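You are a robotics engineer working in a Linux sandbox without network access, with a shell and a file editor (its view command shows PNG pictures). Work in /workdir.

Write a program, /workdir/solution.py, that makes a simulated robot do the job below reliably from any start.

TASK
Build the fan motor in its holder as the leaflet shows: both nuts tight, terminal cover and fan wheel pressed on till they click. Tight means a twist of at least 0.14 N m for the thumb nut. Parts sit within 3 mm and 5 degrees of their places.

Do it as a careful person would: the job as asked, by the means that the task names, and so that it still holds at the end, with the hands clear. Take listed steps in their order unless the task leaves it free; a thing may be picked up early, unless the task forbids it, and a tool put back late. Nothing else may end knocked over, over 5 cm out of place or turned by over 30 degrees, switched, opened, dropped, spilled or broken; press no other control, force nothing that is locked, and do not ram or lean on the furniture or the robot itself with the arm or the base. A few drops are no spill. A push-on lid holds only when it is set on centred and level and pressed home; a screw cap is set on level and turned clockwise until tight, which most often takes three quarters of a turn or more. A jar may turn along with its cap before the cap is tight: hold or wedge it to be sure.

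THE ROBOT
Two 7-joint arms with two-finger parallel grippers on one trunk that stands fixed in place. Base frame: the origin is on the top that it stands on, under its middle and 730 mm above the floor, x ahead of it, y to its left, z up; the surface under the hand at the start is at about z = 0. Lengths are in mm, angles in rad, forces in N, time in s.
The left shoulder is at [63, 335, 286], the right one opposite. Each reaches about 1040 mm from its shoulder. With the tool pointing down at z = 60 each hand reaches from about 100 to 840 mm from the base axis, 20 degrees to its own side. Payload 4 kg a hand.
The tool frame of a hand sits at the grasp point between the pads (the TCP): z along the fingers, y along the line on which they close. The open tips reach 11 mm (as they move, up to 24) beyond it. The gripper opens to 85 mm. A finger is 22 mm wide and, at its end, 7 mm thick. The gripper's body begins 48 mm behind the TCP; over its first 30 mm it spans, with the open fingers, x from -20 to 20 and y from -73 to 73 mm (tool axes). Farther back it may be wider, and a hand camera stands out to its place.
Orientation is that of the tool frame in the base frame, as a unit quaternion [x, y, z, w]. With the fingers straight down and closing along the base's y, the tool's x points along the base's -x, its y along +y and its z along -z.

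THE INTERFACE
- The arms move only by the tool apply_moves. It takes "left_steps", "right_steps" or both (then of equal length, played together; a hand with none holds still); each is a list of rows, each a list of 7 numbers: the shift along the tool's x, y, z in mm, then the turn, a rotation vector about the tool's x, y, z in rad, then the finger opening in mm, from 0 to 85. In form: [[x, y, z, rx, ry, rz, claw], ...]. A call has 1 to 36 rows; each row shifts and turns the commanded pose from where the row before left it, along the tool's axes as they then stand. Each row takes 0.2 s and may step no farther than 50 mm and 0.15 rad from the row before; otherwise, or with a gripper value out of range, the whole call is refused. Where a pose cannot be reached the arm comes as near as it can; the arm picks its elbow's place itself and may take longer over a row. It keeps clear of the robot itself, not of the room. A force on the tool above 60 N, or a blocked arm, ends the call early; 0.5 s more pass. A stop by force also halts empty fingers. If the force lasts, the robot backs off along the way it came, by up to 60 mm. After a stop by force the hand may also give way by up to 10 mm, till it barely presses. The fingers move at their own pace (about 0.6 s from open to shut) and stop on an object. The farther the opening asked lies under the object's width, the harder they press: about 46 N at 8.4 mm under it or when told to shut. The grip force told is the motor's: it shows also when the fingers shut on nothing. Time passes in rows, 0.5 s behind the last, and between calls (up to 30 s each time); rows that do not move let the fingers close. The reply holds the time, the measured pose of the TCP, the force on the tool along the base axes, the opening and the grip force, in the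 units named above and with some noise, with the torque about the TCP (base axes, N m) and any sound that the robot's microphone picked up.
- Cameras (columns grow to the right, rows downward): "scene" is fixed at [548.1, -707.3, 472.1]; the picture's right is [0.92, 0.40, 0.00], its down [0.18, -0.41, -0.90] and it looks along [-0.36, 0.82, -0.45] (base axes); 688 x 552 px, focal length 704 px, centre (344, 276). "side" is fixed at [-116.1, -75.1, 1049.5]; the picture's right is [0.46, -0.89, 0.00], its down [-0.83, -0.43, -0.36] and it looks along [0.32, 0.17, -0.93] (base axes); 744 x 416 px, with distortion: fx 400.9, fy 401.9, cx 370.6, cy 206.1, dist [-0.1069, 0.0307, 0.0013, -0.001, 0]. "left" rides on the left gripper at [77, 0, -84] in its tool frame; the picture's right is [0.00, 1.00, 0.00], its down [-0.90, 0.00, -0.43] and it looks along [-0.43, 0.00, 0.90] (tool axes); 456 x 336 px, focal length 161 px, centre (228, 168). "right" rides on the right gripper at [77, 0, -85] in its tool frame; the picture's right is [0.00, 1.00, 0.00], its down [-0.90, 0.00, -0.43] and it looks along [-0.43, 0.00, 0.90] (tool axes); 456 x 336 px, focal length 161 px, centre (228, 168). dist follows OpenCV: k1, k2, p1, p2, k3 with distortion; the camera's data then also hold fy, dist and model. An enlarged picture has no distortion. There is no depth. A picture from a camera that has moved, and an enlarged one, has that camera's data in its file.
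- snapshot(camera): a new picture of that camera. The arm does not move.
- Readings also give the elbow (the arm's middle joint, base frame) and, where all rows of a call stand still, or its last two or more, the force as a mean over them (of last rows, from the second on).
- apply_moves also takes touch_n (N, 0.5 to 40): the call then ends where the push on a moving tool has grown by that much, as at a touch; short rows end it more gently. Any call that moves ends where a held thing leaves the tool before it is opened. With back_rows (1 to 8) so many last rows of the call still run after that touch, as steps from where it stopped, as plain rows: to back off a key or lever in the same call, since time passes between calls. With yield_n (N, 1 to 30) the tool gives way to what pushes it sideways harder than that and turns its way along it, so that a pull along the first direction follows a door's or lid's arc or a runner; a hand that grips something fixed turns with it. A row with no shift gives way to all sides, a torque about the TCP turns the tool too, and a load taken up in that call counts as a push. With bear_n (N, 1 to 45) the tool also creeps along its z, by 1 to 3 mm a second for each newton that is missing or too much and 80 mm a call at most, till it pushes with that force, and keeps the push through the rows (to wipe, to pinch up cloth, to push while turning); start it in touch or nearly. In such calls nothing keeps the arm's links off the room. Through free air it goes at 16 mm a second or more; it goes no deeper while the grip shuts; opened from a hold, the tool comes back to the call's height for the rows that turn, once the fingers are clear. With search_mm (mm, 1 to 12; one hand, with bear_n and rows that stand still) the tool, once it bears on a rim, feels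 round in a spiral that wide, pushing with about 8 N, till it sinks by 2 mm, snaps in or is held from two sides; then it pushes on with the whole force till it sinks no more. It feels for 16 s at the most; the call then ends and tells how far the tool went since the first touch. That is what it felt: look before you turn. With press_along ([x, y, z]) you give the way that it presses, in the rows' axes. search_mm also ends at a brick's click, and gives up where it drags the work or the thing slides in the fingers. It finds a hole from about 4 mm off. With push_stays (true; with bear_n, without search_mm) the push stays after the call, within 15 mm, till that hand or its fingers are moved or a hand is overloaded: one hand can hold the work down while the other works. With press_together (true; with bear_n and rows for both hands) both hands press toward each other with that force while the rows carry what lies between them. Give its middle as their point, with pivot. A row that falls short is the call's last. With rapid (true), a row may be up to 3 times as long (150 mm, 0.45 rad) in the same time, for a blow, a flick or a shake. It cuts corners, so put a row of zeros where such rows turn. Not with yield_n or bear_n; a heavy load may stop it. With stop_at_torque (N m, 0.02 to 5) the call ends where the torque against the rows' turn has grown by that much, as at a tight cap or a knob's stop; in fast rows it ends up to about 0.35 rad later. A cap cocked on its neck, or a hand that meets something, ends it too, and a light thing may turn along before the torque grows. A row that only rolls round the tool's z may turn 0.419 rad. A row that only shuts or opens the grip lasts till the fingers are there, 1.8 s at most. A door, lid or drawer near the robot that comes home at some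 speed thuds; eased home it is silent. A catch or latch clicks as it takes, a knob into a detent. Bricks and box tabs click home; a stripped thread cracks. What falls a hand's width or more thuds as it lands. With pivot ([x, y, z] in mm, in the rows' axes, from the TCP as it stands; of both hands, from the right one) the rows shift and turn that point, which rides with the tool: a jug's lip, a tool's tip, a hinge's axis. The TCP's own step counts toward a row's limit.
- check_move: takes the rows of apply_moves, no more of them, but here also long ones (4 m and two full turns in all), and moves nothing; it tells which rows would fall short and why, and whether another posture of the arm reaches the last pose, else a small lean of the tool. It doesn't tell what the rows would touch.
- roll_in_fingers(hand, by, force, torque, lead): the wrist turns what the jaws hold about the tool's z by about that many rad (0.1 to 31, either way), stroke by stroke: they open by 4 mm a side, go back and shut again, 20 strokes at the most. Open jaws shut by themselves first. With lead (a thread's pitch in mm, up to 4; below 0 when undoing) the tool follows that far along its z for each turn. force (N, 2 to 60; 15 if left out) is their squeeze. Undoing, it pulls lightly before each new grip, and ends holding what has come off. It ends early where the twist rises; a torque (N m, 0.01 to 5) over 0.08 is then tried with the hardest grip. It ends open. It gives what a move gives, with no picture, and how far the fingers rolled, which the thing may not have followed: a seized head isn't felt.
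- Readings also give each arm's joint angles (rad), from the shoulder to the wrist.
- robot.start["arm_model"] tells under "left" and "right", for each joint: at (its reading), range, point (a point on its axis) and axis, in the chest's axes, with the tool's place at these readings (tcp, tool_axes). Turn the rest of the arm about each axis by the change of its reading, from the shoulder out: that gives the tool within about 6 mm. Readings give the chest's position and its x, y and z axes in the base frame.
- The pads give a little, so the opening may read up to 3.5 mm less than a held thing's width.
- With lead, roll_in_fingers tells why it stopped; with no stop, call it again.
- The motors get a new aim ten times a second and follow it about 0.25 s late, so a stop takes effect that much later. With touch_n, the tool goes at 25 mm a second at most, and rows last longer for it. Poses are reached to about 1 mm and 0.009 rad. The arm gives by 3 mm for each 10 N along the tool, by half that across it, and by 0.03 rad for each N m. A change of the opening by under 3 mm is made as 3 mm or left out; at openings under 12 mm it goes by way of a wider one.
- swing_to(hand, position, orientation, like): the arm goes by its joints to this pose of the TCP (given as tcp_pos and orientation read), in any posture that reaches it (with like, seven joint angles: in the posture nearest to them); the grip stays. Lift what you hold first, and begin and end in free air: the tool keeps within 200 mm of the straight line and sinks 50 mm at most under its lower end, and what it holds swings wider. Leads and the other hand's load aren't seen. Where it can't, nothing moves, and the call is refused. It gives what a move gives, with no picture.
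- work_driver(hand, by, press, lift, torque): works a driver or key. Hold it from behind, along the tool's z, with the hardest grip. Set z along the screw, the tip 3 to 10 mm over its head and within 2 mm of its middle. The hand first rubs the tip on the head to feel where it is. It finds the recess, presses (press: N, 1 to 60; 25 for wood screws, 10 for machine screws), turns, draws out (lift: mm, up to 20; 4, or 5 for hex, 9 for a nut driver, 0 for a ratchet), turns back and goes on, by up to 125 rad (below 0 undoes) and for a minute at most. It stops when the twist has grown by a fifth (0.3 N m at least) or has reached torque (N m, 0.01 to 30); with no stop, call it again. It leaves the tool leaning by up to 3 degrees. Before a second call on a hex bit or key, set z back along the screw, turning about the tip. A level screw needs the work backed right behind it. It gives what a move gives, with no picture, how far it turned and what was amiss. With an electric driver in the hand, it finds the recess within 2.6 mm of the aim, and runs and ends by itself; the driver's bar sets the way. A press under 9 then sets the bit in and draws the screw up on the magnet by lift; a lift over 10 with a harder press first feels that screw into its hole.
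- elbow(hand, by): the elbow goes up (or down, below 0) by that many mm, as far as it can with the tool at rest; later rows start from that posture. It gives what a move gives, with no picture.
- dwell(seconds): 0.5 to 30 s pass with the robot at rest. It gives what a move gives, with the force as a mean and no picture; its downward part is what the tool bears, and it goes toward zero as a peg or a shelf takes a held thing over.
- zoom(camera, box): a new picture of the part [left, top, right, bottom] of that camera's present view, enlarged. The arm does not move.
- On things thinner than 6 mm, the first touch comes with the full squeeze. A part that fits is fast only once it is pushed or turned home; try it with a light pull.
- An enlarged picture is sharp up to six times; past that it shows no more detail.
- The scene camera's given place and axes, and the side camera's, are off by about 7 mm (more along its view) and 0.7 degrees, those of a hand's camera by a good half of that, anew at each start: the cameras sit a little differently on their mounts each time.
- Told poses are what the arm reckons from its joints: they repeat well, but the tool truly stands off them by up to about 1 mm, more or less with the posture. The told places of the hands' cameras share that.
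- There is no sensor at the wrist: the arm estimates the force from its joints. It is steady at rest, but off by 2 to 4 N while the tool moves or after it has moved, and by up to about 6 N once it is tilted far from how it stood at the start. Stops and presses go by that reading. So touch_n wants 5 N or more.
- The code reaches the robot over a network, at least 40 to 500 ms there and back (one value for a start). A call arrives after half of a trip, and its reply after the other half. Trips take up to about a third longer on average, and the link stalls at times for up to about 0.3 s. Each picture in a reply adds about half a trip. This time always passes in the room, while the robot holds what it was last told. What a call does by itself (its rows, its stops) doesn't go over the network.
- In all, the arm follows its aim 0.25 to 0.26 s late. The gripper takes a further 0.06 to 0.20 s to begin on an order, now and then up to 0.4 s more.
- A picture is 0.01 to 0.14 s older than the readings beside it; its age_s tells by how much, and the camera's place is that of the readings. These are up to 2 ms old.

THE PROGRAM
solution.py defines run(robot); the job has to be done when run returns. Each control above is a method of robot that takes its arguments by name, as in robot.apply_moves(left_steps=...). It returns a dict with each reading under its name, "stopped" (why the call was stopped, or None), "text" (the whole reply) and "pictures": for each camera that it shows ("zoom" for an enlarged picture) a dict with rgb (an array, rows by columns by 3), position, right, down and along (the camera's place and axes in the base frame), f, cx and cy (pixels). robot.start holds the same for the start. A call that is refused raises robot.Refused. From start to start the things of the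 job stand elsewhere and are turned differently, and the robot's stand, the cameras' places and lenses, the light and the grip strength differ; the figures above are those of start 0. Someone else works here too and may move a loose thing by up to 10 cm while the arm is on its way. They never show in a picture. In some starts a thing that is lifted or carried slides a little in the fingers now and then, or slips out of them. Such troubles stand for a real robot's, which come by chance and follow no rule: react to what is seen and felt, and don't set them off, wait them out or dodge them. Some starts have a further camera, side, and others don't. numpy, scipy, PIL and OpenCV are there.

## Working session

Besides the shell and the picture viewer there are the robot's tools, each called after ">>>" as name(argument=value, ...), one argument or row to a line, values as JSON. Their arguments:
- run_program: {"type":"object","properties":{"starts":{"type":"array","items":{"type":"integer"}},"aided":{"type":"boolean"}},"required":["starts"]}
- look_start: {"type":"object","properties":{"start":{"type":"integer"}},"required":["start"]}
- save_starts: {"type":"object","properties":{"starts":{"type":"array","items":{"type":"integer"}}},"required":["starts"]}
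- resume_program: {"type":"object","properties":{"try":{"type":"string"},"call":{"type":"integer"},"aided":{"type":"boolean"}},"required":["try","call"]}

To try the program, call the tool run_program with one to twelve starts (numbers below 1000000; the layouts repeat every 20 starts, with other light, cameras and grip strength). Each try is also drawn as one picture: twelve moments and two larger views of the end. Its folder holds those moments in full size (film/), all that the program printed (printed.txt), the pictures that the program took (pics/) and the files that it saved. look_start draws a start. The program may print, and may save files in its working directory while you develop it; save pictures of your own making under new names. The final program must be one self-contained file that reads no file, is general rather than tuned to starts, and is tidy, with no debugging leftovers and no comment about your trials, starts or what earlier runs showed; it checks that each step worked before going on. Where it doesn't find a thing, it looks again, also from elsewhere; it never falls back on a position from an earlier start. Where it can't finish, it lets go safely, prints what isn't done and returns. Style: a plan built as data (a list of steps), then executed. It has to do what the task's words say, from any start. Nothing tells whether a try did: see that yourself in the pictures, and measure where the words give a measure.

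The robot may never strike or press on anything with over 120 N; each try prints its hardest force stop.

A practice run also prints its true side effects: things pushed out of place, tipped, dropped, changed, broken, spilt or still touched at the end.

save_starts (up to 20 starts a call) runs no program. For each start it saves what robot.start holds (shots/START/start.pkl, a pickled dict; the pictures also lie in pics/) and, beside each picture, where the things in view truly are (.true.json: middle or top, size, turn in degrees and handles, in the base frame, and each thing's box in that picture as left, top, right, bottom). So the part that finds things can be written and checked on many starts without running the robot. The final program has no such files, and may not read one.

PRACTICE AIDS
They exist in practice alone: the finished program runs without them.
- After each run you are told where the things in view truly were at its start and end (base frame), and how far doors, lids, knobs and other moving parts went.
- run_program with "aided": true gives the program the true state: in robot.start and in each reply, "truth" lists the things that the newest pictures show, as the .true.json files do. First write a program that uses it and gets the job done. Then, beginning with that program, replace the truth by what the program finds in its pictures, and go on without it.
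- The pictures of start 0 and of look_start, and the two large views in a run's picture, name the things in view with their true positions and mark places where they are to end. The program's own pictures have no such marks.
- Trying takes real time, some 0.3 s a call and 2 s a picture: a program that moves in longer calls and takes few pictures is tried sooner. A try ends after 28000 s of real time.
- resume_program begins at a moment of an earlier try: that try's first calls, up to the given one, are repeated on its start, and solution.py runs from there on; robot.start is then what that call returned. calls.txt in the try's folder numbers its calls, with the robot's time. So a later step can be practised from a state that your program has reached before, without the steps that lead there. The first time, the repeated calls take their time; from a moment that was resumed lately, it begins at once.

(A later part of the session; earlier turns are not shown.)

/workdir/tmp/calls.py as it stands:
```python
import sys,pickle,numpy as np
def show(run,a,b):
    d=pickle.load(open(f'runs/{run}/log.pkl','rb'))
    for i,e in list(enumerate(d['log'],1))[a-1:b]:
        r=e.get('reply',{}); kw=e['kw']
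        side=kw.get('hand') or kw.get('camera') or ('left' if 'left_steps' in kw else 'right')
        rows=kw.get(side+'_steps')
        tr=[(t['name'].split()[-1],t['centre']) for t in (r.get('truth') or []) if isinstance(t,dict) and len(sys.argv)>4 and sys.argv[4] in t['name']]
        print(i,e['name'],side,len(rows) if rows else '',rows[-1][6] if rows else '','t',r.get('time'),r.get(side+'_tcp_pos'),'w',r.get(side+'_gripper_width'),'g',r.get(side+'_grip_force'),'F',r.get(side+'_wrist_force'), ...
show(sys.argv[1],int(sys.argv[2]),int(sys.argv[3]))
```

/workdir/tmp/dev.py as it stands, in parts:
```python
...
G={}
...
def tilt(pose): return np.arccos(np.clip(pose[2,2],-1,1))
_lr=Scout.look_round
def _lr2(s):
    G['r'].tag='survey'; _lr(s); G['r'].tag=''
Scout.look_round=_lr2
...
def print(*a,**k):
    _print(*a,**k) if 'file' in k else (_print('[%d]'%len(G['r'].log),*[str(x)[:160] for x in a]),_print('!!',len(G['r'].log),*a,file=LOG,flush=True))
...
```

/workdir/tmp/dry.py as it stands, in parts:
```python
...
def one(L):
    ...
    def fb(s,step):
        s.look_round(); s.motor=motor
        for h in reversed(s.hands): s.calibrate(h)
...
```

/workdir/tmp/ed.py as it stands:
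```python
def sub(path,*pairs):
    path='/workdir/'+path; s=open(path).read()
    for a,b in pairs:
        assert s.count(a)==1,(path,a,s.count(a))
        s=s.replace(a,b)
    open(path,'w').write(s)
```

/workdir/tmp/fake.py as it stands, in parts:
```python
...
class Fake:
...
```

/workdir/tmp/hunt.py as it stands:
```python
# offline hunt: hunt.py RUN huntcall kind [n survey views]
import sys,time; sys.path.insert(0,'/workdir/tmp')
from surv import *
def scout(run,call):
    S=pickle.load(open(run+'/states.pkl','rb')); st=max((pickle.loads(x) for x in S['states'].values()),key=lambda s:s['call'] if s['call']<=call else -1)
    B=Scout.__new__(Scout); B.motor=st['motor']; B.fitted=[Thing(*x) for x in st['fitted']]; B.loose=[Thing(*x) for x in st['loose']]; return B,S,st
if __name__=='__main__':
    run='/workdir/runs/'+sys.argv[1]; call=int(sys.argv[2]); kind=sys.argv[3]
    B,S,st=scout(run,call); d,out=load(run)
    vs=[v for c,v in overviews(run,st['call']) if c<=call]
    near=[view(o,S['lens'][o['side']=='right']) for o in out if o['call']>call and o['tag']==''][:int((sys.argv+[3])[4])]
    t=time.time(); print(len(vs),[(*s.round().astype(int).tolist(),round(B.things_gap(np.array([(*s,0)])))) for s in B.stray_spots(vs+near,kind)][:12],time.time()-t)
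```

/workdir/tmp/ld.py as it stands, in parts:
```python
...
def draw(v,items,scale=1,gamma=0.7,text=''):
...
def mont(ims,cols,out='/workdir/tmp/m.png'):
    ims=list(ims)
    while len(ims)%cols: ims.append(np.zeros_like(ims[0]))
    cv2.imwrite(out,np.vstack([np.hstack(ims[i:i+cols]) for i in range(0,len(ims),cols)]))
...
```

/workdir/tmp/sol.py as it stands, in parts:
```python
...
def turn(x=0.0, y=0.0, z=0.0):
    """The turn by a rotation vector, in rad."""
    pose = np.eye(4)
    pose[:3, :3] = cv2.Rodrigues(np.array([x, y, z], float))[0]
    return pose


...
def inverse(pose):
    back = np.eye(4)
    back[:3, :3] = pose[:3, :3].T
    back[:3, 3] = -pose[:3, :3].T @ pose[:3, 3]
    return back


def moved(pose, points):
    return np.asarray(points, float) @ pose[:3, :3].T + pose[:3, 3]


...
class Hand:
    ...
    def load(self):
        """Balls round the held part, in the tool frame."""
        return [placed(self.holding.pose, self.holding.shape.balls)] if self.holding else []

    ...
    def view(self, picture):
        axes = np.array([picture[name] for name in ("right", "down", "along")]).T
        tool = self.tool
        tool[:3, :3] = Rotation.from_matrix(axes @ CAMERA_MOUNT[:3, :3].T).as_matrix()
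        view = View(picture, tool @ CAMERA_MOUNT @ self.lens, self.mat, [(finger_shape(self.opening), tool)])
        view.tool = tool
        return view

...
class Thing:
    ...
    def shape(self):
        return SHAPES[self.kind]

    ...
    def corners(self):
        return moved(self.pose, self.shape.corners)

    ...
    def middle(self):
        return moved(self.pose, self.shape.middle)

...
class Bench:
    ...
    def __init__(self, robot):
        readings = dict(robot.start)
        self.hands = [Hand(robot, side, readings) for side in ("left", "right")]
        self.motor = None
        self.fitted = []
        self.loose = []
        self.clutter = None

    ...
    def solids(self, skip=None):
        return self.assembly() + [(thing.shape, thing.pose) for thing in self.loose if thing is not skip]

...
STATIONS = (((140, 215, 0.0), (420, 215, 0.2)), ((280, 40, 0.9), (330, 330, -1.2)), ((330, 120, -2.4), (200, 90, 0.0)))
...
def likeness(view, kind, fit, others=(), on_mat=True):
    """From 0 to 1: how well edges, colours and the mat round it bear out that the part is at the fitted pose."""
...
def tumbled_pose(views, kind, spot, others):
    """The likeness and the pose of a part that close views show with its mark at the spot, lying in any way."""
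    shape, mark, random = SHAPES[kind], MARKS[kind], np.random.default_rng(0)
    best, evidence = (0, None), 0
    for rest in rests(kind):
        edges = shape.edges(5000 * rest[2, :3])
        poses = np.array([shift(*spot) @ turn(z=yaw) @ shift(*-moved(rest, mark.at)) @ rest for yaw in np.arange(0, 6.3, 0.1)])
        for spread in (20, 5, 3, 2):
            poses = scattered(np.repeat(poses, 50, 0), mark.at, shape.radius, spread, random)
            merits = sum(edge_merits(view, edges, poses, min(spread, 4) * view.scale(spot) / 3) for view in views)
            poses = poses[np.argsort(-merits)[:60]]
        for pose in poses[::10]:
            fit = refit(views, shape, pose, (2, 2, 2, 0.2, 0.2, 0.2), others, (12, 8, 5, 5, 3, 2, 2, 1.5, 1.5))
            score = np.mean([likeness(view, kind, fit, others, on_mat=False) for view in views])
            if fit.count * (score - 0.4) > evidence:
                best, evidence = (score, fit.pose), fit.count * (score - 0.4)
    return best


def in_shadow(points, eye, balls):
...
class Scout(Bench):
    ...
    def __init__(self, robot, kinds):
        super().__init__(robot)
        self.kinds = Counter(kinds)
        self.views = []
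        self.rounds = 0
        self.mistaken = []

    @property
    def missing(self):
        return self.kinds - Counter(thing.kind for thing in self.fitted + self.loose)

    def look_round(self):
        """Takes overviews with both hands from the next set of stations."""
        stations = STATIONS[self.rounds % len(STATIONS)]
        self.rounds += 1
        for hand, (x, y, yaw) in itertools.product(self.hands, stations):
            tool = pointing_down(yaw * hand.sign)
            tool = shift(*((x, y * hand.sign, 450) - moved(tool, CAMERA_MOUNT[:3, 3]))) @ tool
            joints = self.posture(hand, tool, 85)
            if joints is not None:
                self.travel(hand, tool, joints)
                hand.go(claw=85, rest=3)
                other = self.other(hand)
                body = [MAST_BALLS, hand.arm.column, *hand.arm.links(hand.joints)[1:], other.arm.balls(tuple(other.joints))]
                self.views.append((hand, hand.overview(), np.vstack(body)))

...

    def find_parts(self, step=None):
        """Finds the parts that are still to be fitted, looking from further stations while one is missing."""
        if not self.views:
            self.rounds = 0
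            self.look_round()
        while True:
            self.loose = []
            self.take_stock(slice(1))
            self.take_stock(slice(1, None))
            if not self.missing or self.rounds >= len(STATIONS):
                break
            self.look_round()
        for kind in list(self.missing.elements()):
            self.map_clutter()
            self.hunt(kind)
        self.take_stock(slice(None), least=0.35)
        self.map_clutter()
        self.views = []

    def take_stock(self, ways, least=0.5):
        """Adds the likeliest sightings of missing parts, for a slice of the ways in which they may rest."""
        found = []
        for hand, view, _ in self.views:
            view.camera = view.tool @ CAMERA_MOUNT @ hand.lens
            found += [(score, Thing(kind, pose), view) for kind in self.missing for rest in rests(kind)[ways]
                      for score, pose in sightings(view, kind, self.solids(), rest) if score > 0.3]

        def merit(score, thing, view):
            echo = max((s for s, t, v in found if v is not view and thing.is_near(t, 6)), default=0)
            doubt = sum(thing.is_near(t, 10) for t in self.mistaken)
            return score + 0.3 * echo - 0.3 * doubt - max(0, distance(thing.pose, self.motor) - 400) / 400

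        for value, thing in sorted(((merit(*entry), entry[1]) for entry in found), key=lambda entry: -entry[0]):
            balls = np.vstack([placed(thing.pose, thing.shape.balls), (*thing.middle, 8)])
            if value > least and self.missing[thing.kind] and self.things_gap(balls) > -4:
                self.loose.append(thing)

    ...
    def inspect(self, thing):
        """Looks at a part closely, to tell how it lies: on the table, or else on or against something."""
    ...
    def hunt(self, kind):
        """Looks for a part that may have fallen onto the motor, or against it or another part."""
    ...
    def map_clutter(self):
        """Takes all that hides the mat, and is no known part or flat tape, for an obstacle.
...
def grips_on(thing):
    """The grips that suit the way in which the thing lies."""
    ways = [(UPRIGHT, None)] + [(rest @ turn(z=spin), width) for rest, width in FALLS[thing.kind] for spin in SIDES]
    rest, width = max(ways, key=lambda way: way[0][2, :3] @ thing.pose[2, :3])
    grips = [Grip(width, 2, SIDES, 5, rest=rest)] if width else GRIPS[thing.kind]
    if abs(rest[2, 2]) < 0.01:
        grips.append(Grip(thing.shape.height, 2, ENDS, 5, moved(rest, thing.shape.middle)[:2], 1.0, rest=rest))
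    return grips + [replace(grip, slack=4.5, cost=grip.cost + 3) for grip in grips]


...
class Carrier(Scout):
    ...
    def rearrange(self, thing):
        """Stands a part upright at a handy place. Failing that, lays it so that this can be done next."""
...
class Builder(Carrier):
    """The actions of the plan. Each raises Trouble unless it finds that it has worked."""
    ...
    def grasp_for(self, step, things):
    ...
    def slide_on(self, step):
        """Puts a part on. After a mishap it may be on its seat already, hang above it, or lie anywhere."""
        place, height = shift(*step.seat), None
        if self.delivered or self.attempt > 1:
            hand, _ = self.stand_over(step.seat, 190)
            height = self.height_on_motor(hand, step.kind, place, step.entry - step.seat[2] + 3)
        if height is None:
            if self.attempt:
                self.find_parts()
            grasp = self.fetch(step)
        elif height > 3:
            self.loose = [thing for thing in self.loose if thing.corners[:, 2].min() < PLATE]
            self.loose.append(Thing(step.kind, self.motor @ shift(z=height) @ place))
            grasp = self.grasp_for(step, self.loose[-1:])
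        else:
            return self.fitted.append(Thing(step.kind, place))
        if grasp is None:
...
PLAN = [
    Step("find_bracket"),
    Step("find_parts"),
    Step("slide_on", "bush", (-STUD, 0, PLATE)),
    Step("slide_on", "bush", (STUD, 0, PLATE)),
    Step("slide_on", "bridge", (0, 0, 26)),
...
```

```bash
cd /workdir; cut -c1-200 runs/024_start21/trace.txt | sed -n 12,40p | grep -v stock; python tmp/calls.py 024_start21 78 78 bush | cut -c1-200
```

```text
   > 78 _tr2 {} at [-35.5   5.3 103.4] F [-1.2 -1.9 -1.7] w 20.9  thud 
!! 78 slide on bush: INJECTED drop at 9 mm
  hunt bush call 180
  inspect bush calls 200 219 [312. 138.  18.] -> [311.9 137.3  19.5] tilt 93  rest 0.00 tumb 0.68
  HUNT RESULT [311.9  137.28  19.52] true [311. 138.  21.]
  inspect bush calls 219 238 [312. 137.  20.] -> [311.4 137.2  20. ] tilt 89  rest 0.00 tumb 0.66
!! 238 slide on bush: the bush is out of reach
   fit watch_motor pic 243 [-0.18  0.03  0.5 ] [ 0.    0.   -0.04] [] sup 0.91 381
   fit height_on_motor bush pic 244 [-0.04  0.    0.06] [ 0. -0.  0.] sup 0.08 81
     likeness 0.0
   fit height_on_motor bush pic 244 [-0.05 -0.05 -0.4 ] [ 0. -0.  0.] sup 0.1 84
     likeness 0.0
   fit height_on_motor bush pic 244 [-0.03 -0.06 -0.46] [-0. -0.  0.] sup 0.09 83
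     likeness 0.0
   fit height_on_motor bush pic 244 [-0.03  0.03  0.2 ] [-0. -0.  0.] sup 0.1 83
     likeness 0.0
   fit height_on_motor bush pic 244 [-0.04  0.04  0.41] [-0. -0.  0.] sup 0.11 80
     likeness 0.0
   fit height_on_motor bush pic 244 [-0.09 -0.04 -0.44] [ 0. -0.  0.] sup 0.1 82
     likeness 0.0
   fit height_on_motor bush pic 244 [-0.02 -0.04 -0.38] [ 0. -0.  0.] sup 0.12 88
     likeness 0.02
   fit height_on_motor bush pic 244 [-0.08 -0.02 -0.43] [ 0. -0.  0.] sup 0.17 90
     likeness 0.08
   fit height_on_motor bush pic 244 [-0.14  0.02 -0.12] [-0.  0.  0.] sup 0.22 96
     likeness 0.1
78 apply_moves left 4 21.2 t 201.8 [295.5, 193.8, 131.7] w 20.9 g 0.1 F [-1.2, -1.9, -1.7]  thud [('bush', [287.0, 262.0, 6.0]), ('bush', [311.0, 138.0, 21.0])] 
```

```bash
cd /workdir; python - <<'EOF'
import sys; sys.path.insert(0,'tmp')
from ed import sub
sub('src/g_find.py',
('''            score = np.mean([likeness(view, kind, fit, others, on_mat=False) for view in views])
            if fit.count * (score - 0.4) > evidence:
                best, evidence = (score, fit.pose), fit.count * (score - 0.4)
''','''            score = np.mean([likeness(view, kind, fit, others, on_mat=False) for view in views])
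            spins = [0] if mark.period else np.arange(-1, 1, 0.02)
            pose = max((fit.pose @ turn(z=spin) for spin in spins), key=lambda pose: pose[2, :3] @ rest[2, :3])
            if fit.count * (score - 0.4) > evidence and pose[2, :3] @ rest[2, :3] > 0.6:
                best, evidence = (score, pose), fit.count * (score - 0.4)
'''))
sub('src/h_work.py',
('''    return grips + [replace(grip, slack=4.5, cost=grip.cost + 3) for grip in grips]
''','''    if thing.corners[:, 2].max() > moved(rest, thing.shape.corners)[:, 2].max() + 4:
        grips = grips + [replace(grip, tips=grip.tips + 2.5, cost=grip.cost + 1) for grip in grips]
    return grips + [replace(grip, slack=4.5, cost=grip.cost + 3) for grip in grips]
'''))
EOF
python build.py; cat > tmp/gr.py <<'EOF'
# offline: redo the inspections of a run and ask for a grasp.  gr.py RUN [indices]
import sys,time; sys.path.insert(0,'/workdir/tmp')
from hunt import *
from fake import Fake
import sol
def builder(run,call,d):
    _,S,st=scout(run,call); B=Builder(Fake(d['start']),[]); B.tried=[]; B.motor=st['motor']; B.fitted=[Thing(*x) for x in st['fitted']]
    B.clutter=S['clutter'].astype(float); return B,S,st
def true(d,a,b,kind,near):
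    c=[np.array(t['centre']) for e in d['log'][a:b] for t in (e.get('reply',{}).get('truth') or []) if isinstance(t,dict) and kind in t['name'] and 'bracket' not in t['name']]
    return min(c,key=lambda x:np.linalg.norm(x-near)) if c else None
def main(name,idx,pics=True):
    run='/workdir/runs/'+name; d,out=load(run); S=pickle.load(open(run+'/states.pkl','rb')); ims=[]
    for n,I in enumerate(S['insp']):
        if idx and n not in idx: continue
        B,S,st=builder(run,I['a'],d); na=1+len(B.fitted)
        B.motor=I['others'][0][1]; B.loose=[Thing(k,p) for k,p in I['others'][na:]]
        vs=[view(o,S['lens'][o['side']=='right']) for o in out if I['a']<o['call']<=I['b']]
        B.views_round=lambda *a:vs; t=Thing(I['kind'],I['start']); B.loose.append(t); t0=time.time(); sc=[]
        rp,tp=sol.resting_pose,sol.tumbled_pose
        sol.resting_pose=lambda *a:(lambda r:(sc.append('rest %.2f'%r[0]),r)[1])(rp(*a)); sol.tumbled_pose=lambda *a:(lambda r:(sc.append('tumb %.2f'%r[0]),r)[1])(tp(*a))
        try: B.inspect(t); ok=True
        except Trouble as e: ok=False
        finally: sol.resting_pose,sol.tumbled_pose=rp,tp
        print(name,n,I['kind'],I['a'],len(vs),sc,ok,t.middle.round(1),'motor',moved(inverse(B.motor),t.middle).round(),'tilt %.0f'%np.degrees(tilt(t.pose)),'true',true(d,I['a'],I['b'],I['kind'],t.middle),'%.0fs'%(time.time()-t0),end=' ')
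        ims+=[cv2.resize(draw(v,[(t.shape,t.pose,B.solids(t))] if ok else [],1,0.6,f'{name[-7:]} {n}'),(342,252)) for v in (vs[:1]+vs[len(vs)//2:][:1])]
        if ok:
            got=[]; B.pick=lambda g:got.append(g); B.set_down=lambda *a:None; t0=time.time()
            try:
                g=B.grasp_for(PLAN[st['index']],[t]) if PLAN[st['index']].kind==t.kind else None
                if g: got.append(g)
                else: B.rearrange(t)
                g=got[0]; print('GRASP',g.hand.side,g.thing.kind,'lean %.0f'%(180-np.degrees(tilt(g.thing.pose@g.tool))),g.grip.width,g.grip.tips,g.grip.slack,'goal z %.0f tilt %.0f'%(g.goal[2,3],np.degrees(tilt(g.goal))),'%.0fs'%(time.time()-t0))
            except Trouble as e: print(e)
        else: print()
    return ims
if __name__=='__main__':
    ims=[]
    for a in sys.argv[1:]:
        a=a.split(':'); ims+=main(a[0],[int(x) for x in a[1:]])
    mont(ims[:16],4)
EOF
python tmp/gr.py 024_start21 023_start21:0
```

```text
024_start21 0 bush 200 6 ['rest 0.00', 'tumb 0.69'] True [312.1 137.7  20.6] motor [21. 22. 21.] tilt 90 true [311. 138.  21.] 6s GRASP left bush lean 11 16 2 11.0 goal z 8 tilt 90 17s
024_start21 1 bush 219 6 ['rest 0.00', 'tumb 0.66'] True [311.9 137.4  20.9] motor [22. 22. 21.] tilt 90 true [311. 138.  21.] 6s GRASP left bush lean 12 16 2 11.0 goal z 8 tilt 90 17s
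024_start21 2 bush 365 6 ['rest 0.00', 'tumb 0.65'] True [311.9 137.6  20.8] motor [22. 22. 20.] tilt 89 true [311. 138.  21.] 6s GRASP left bush lean 11 16 2 11.0 goal z 8 tilt 90 17s
024_start21 3 bush 384 6 ['rest 0.00', 'tumb 0.69'] True [311.9 137.5  20.6] motor [22. 22. 20.] tilt 90 true [311. 138.  21.] 6s GRASP left bush lean 11 16 2 11.0 goal z 8 tilt 90 17s
023_start21 0 bush 191 3 ['rest 0.00', 'tumb 0.43'] True [526.  186.7  40.2] motor [-28. 236.  40.] tilt 103 true [287. 262.   6.] 2s the bush is out of reach
```

View /workdir/tmp/m.png

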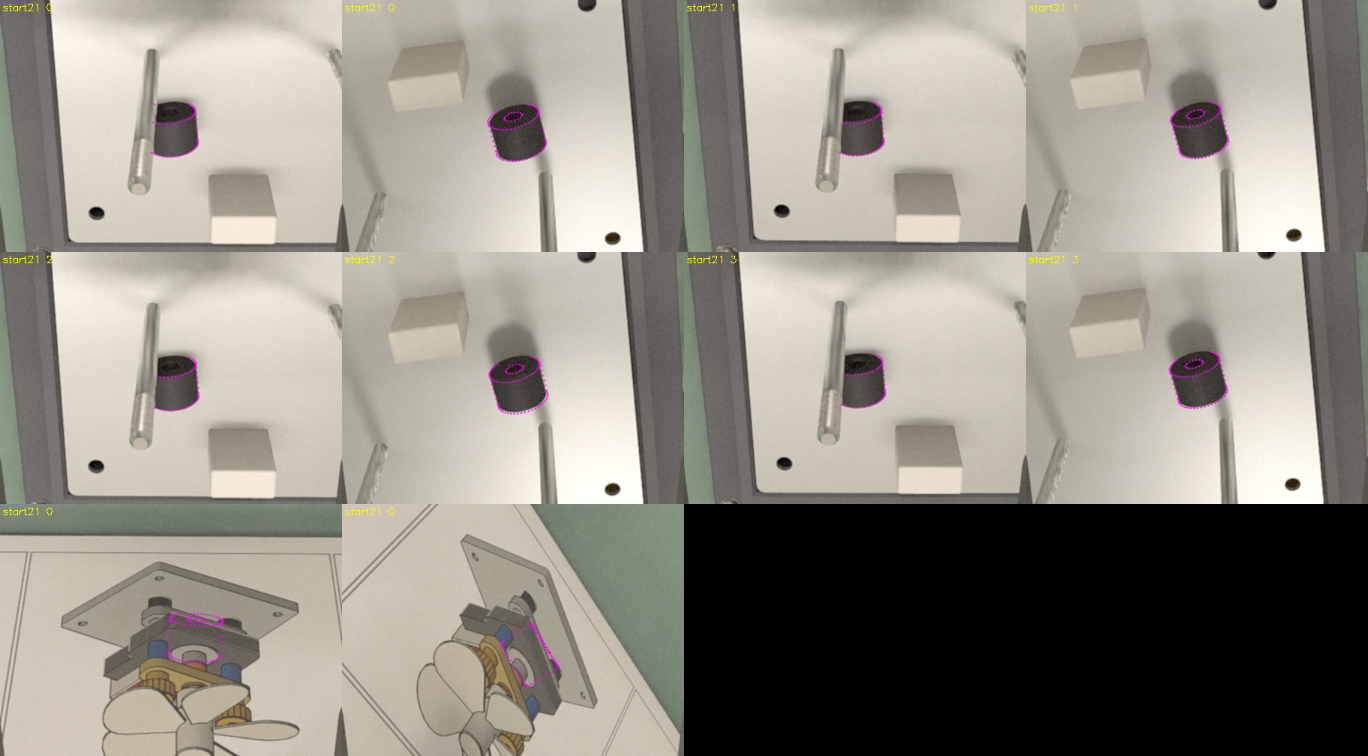

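```bash
cd /workdir; python - <<'EOF'
import sys; sys.path.insert(0,'tmp')
from ed import sub
s=open('src/g_find.py').read()
a=s.index('    def find_parts('); b=s.index('    def take_stock(')
s=s[:a]+'''    def find_parts(self, step):
        """Finds the parts that are still to be fitted, looking from further stations while one is missing."""
        self.loose = []
        for round_ in range(len(STATIONS)):
            if round_ or not self.views:
                self.look_round()
            self.take_stock(slice(1))
            self.take_stock(slice(1, None))
            if self.missing[step.kind] and not round_:
                self.map_clutter()
                self.hunt(step.kind)
            if not self.missing:
                break
        self.take_stock(slice(None), least=0.35)
        self.map_clutter()
        self.views = []

'''+s[b:]
open('src/g_find.py','w').write(s)
sub('src/g_find.py',
('''        self.rounds = 0
        self.mistaken''','''        self.mistaken'''),
('''    def look_round(self):
        """Takes overviews with both hands from the next set of stations."""
        stations = STATIONS[self.rounds % len(STATIONS)]
        self.rounds += 1
''','''    def look_round(self, stations):
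        """Takes overviews with both hands from these stations."""
'''),
('''        self.motor = None
        self.look_round()
''','''        self.motor = None
        self.look_round(STATIONS[self.attempt % len(STATIONS)])
'''),
('''        for round_ in range(len(STATIONS)):
            if round_ or not self.views:
                self.look_round()
''','''        for round_, stations in enumerate(STATIONS):
            if round_ or not self.views:
                self.look_round(stations)
'''),
('''        self.views = []
        self.mistaken = []
''','''        self.views = []
        self.mistaken = []
        self.attempt = 0
'''))
sub('src/i_build.py',('self.find_parts()','self.find_parts(step)'))
sub('tmp/dev.py',("def _lr2(s):\n    G['r'].tag='survey'; _lr(s);","def _lr2(s,*a):\n    G['r'].tag='survey'; _lr(s,*a);"))
sub('tmp/dry.py',("s.look_round();","s.look_round(STATIONS[0]);"))
EOF
sed -i 's/^INJECT=.*/INJECT={21:2,23:4,24:5,36:17,37:13,38:6,39:7,40:8,41:9,42:10,43:11,44:15}; FIRST=2; MOST=3/' tmp/inject.py; python build.py tmp/rec.py tmp/dev.py tmp/inject.py; python tmp/dry.py 3; python -m pyflakes tmp/sol.py 2>&1 | head
```

```text
3 t=760 cpu=9 busL busL briR staR11 rotR spaR spaL colR strL nutR nutL covR fanR 
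python3.13: No module named pyflakes
```

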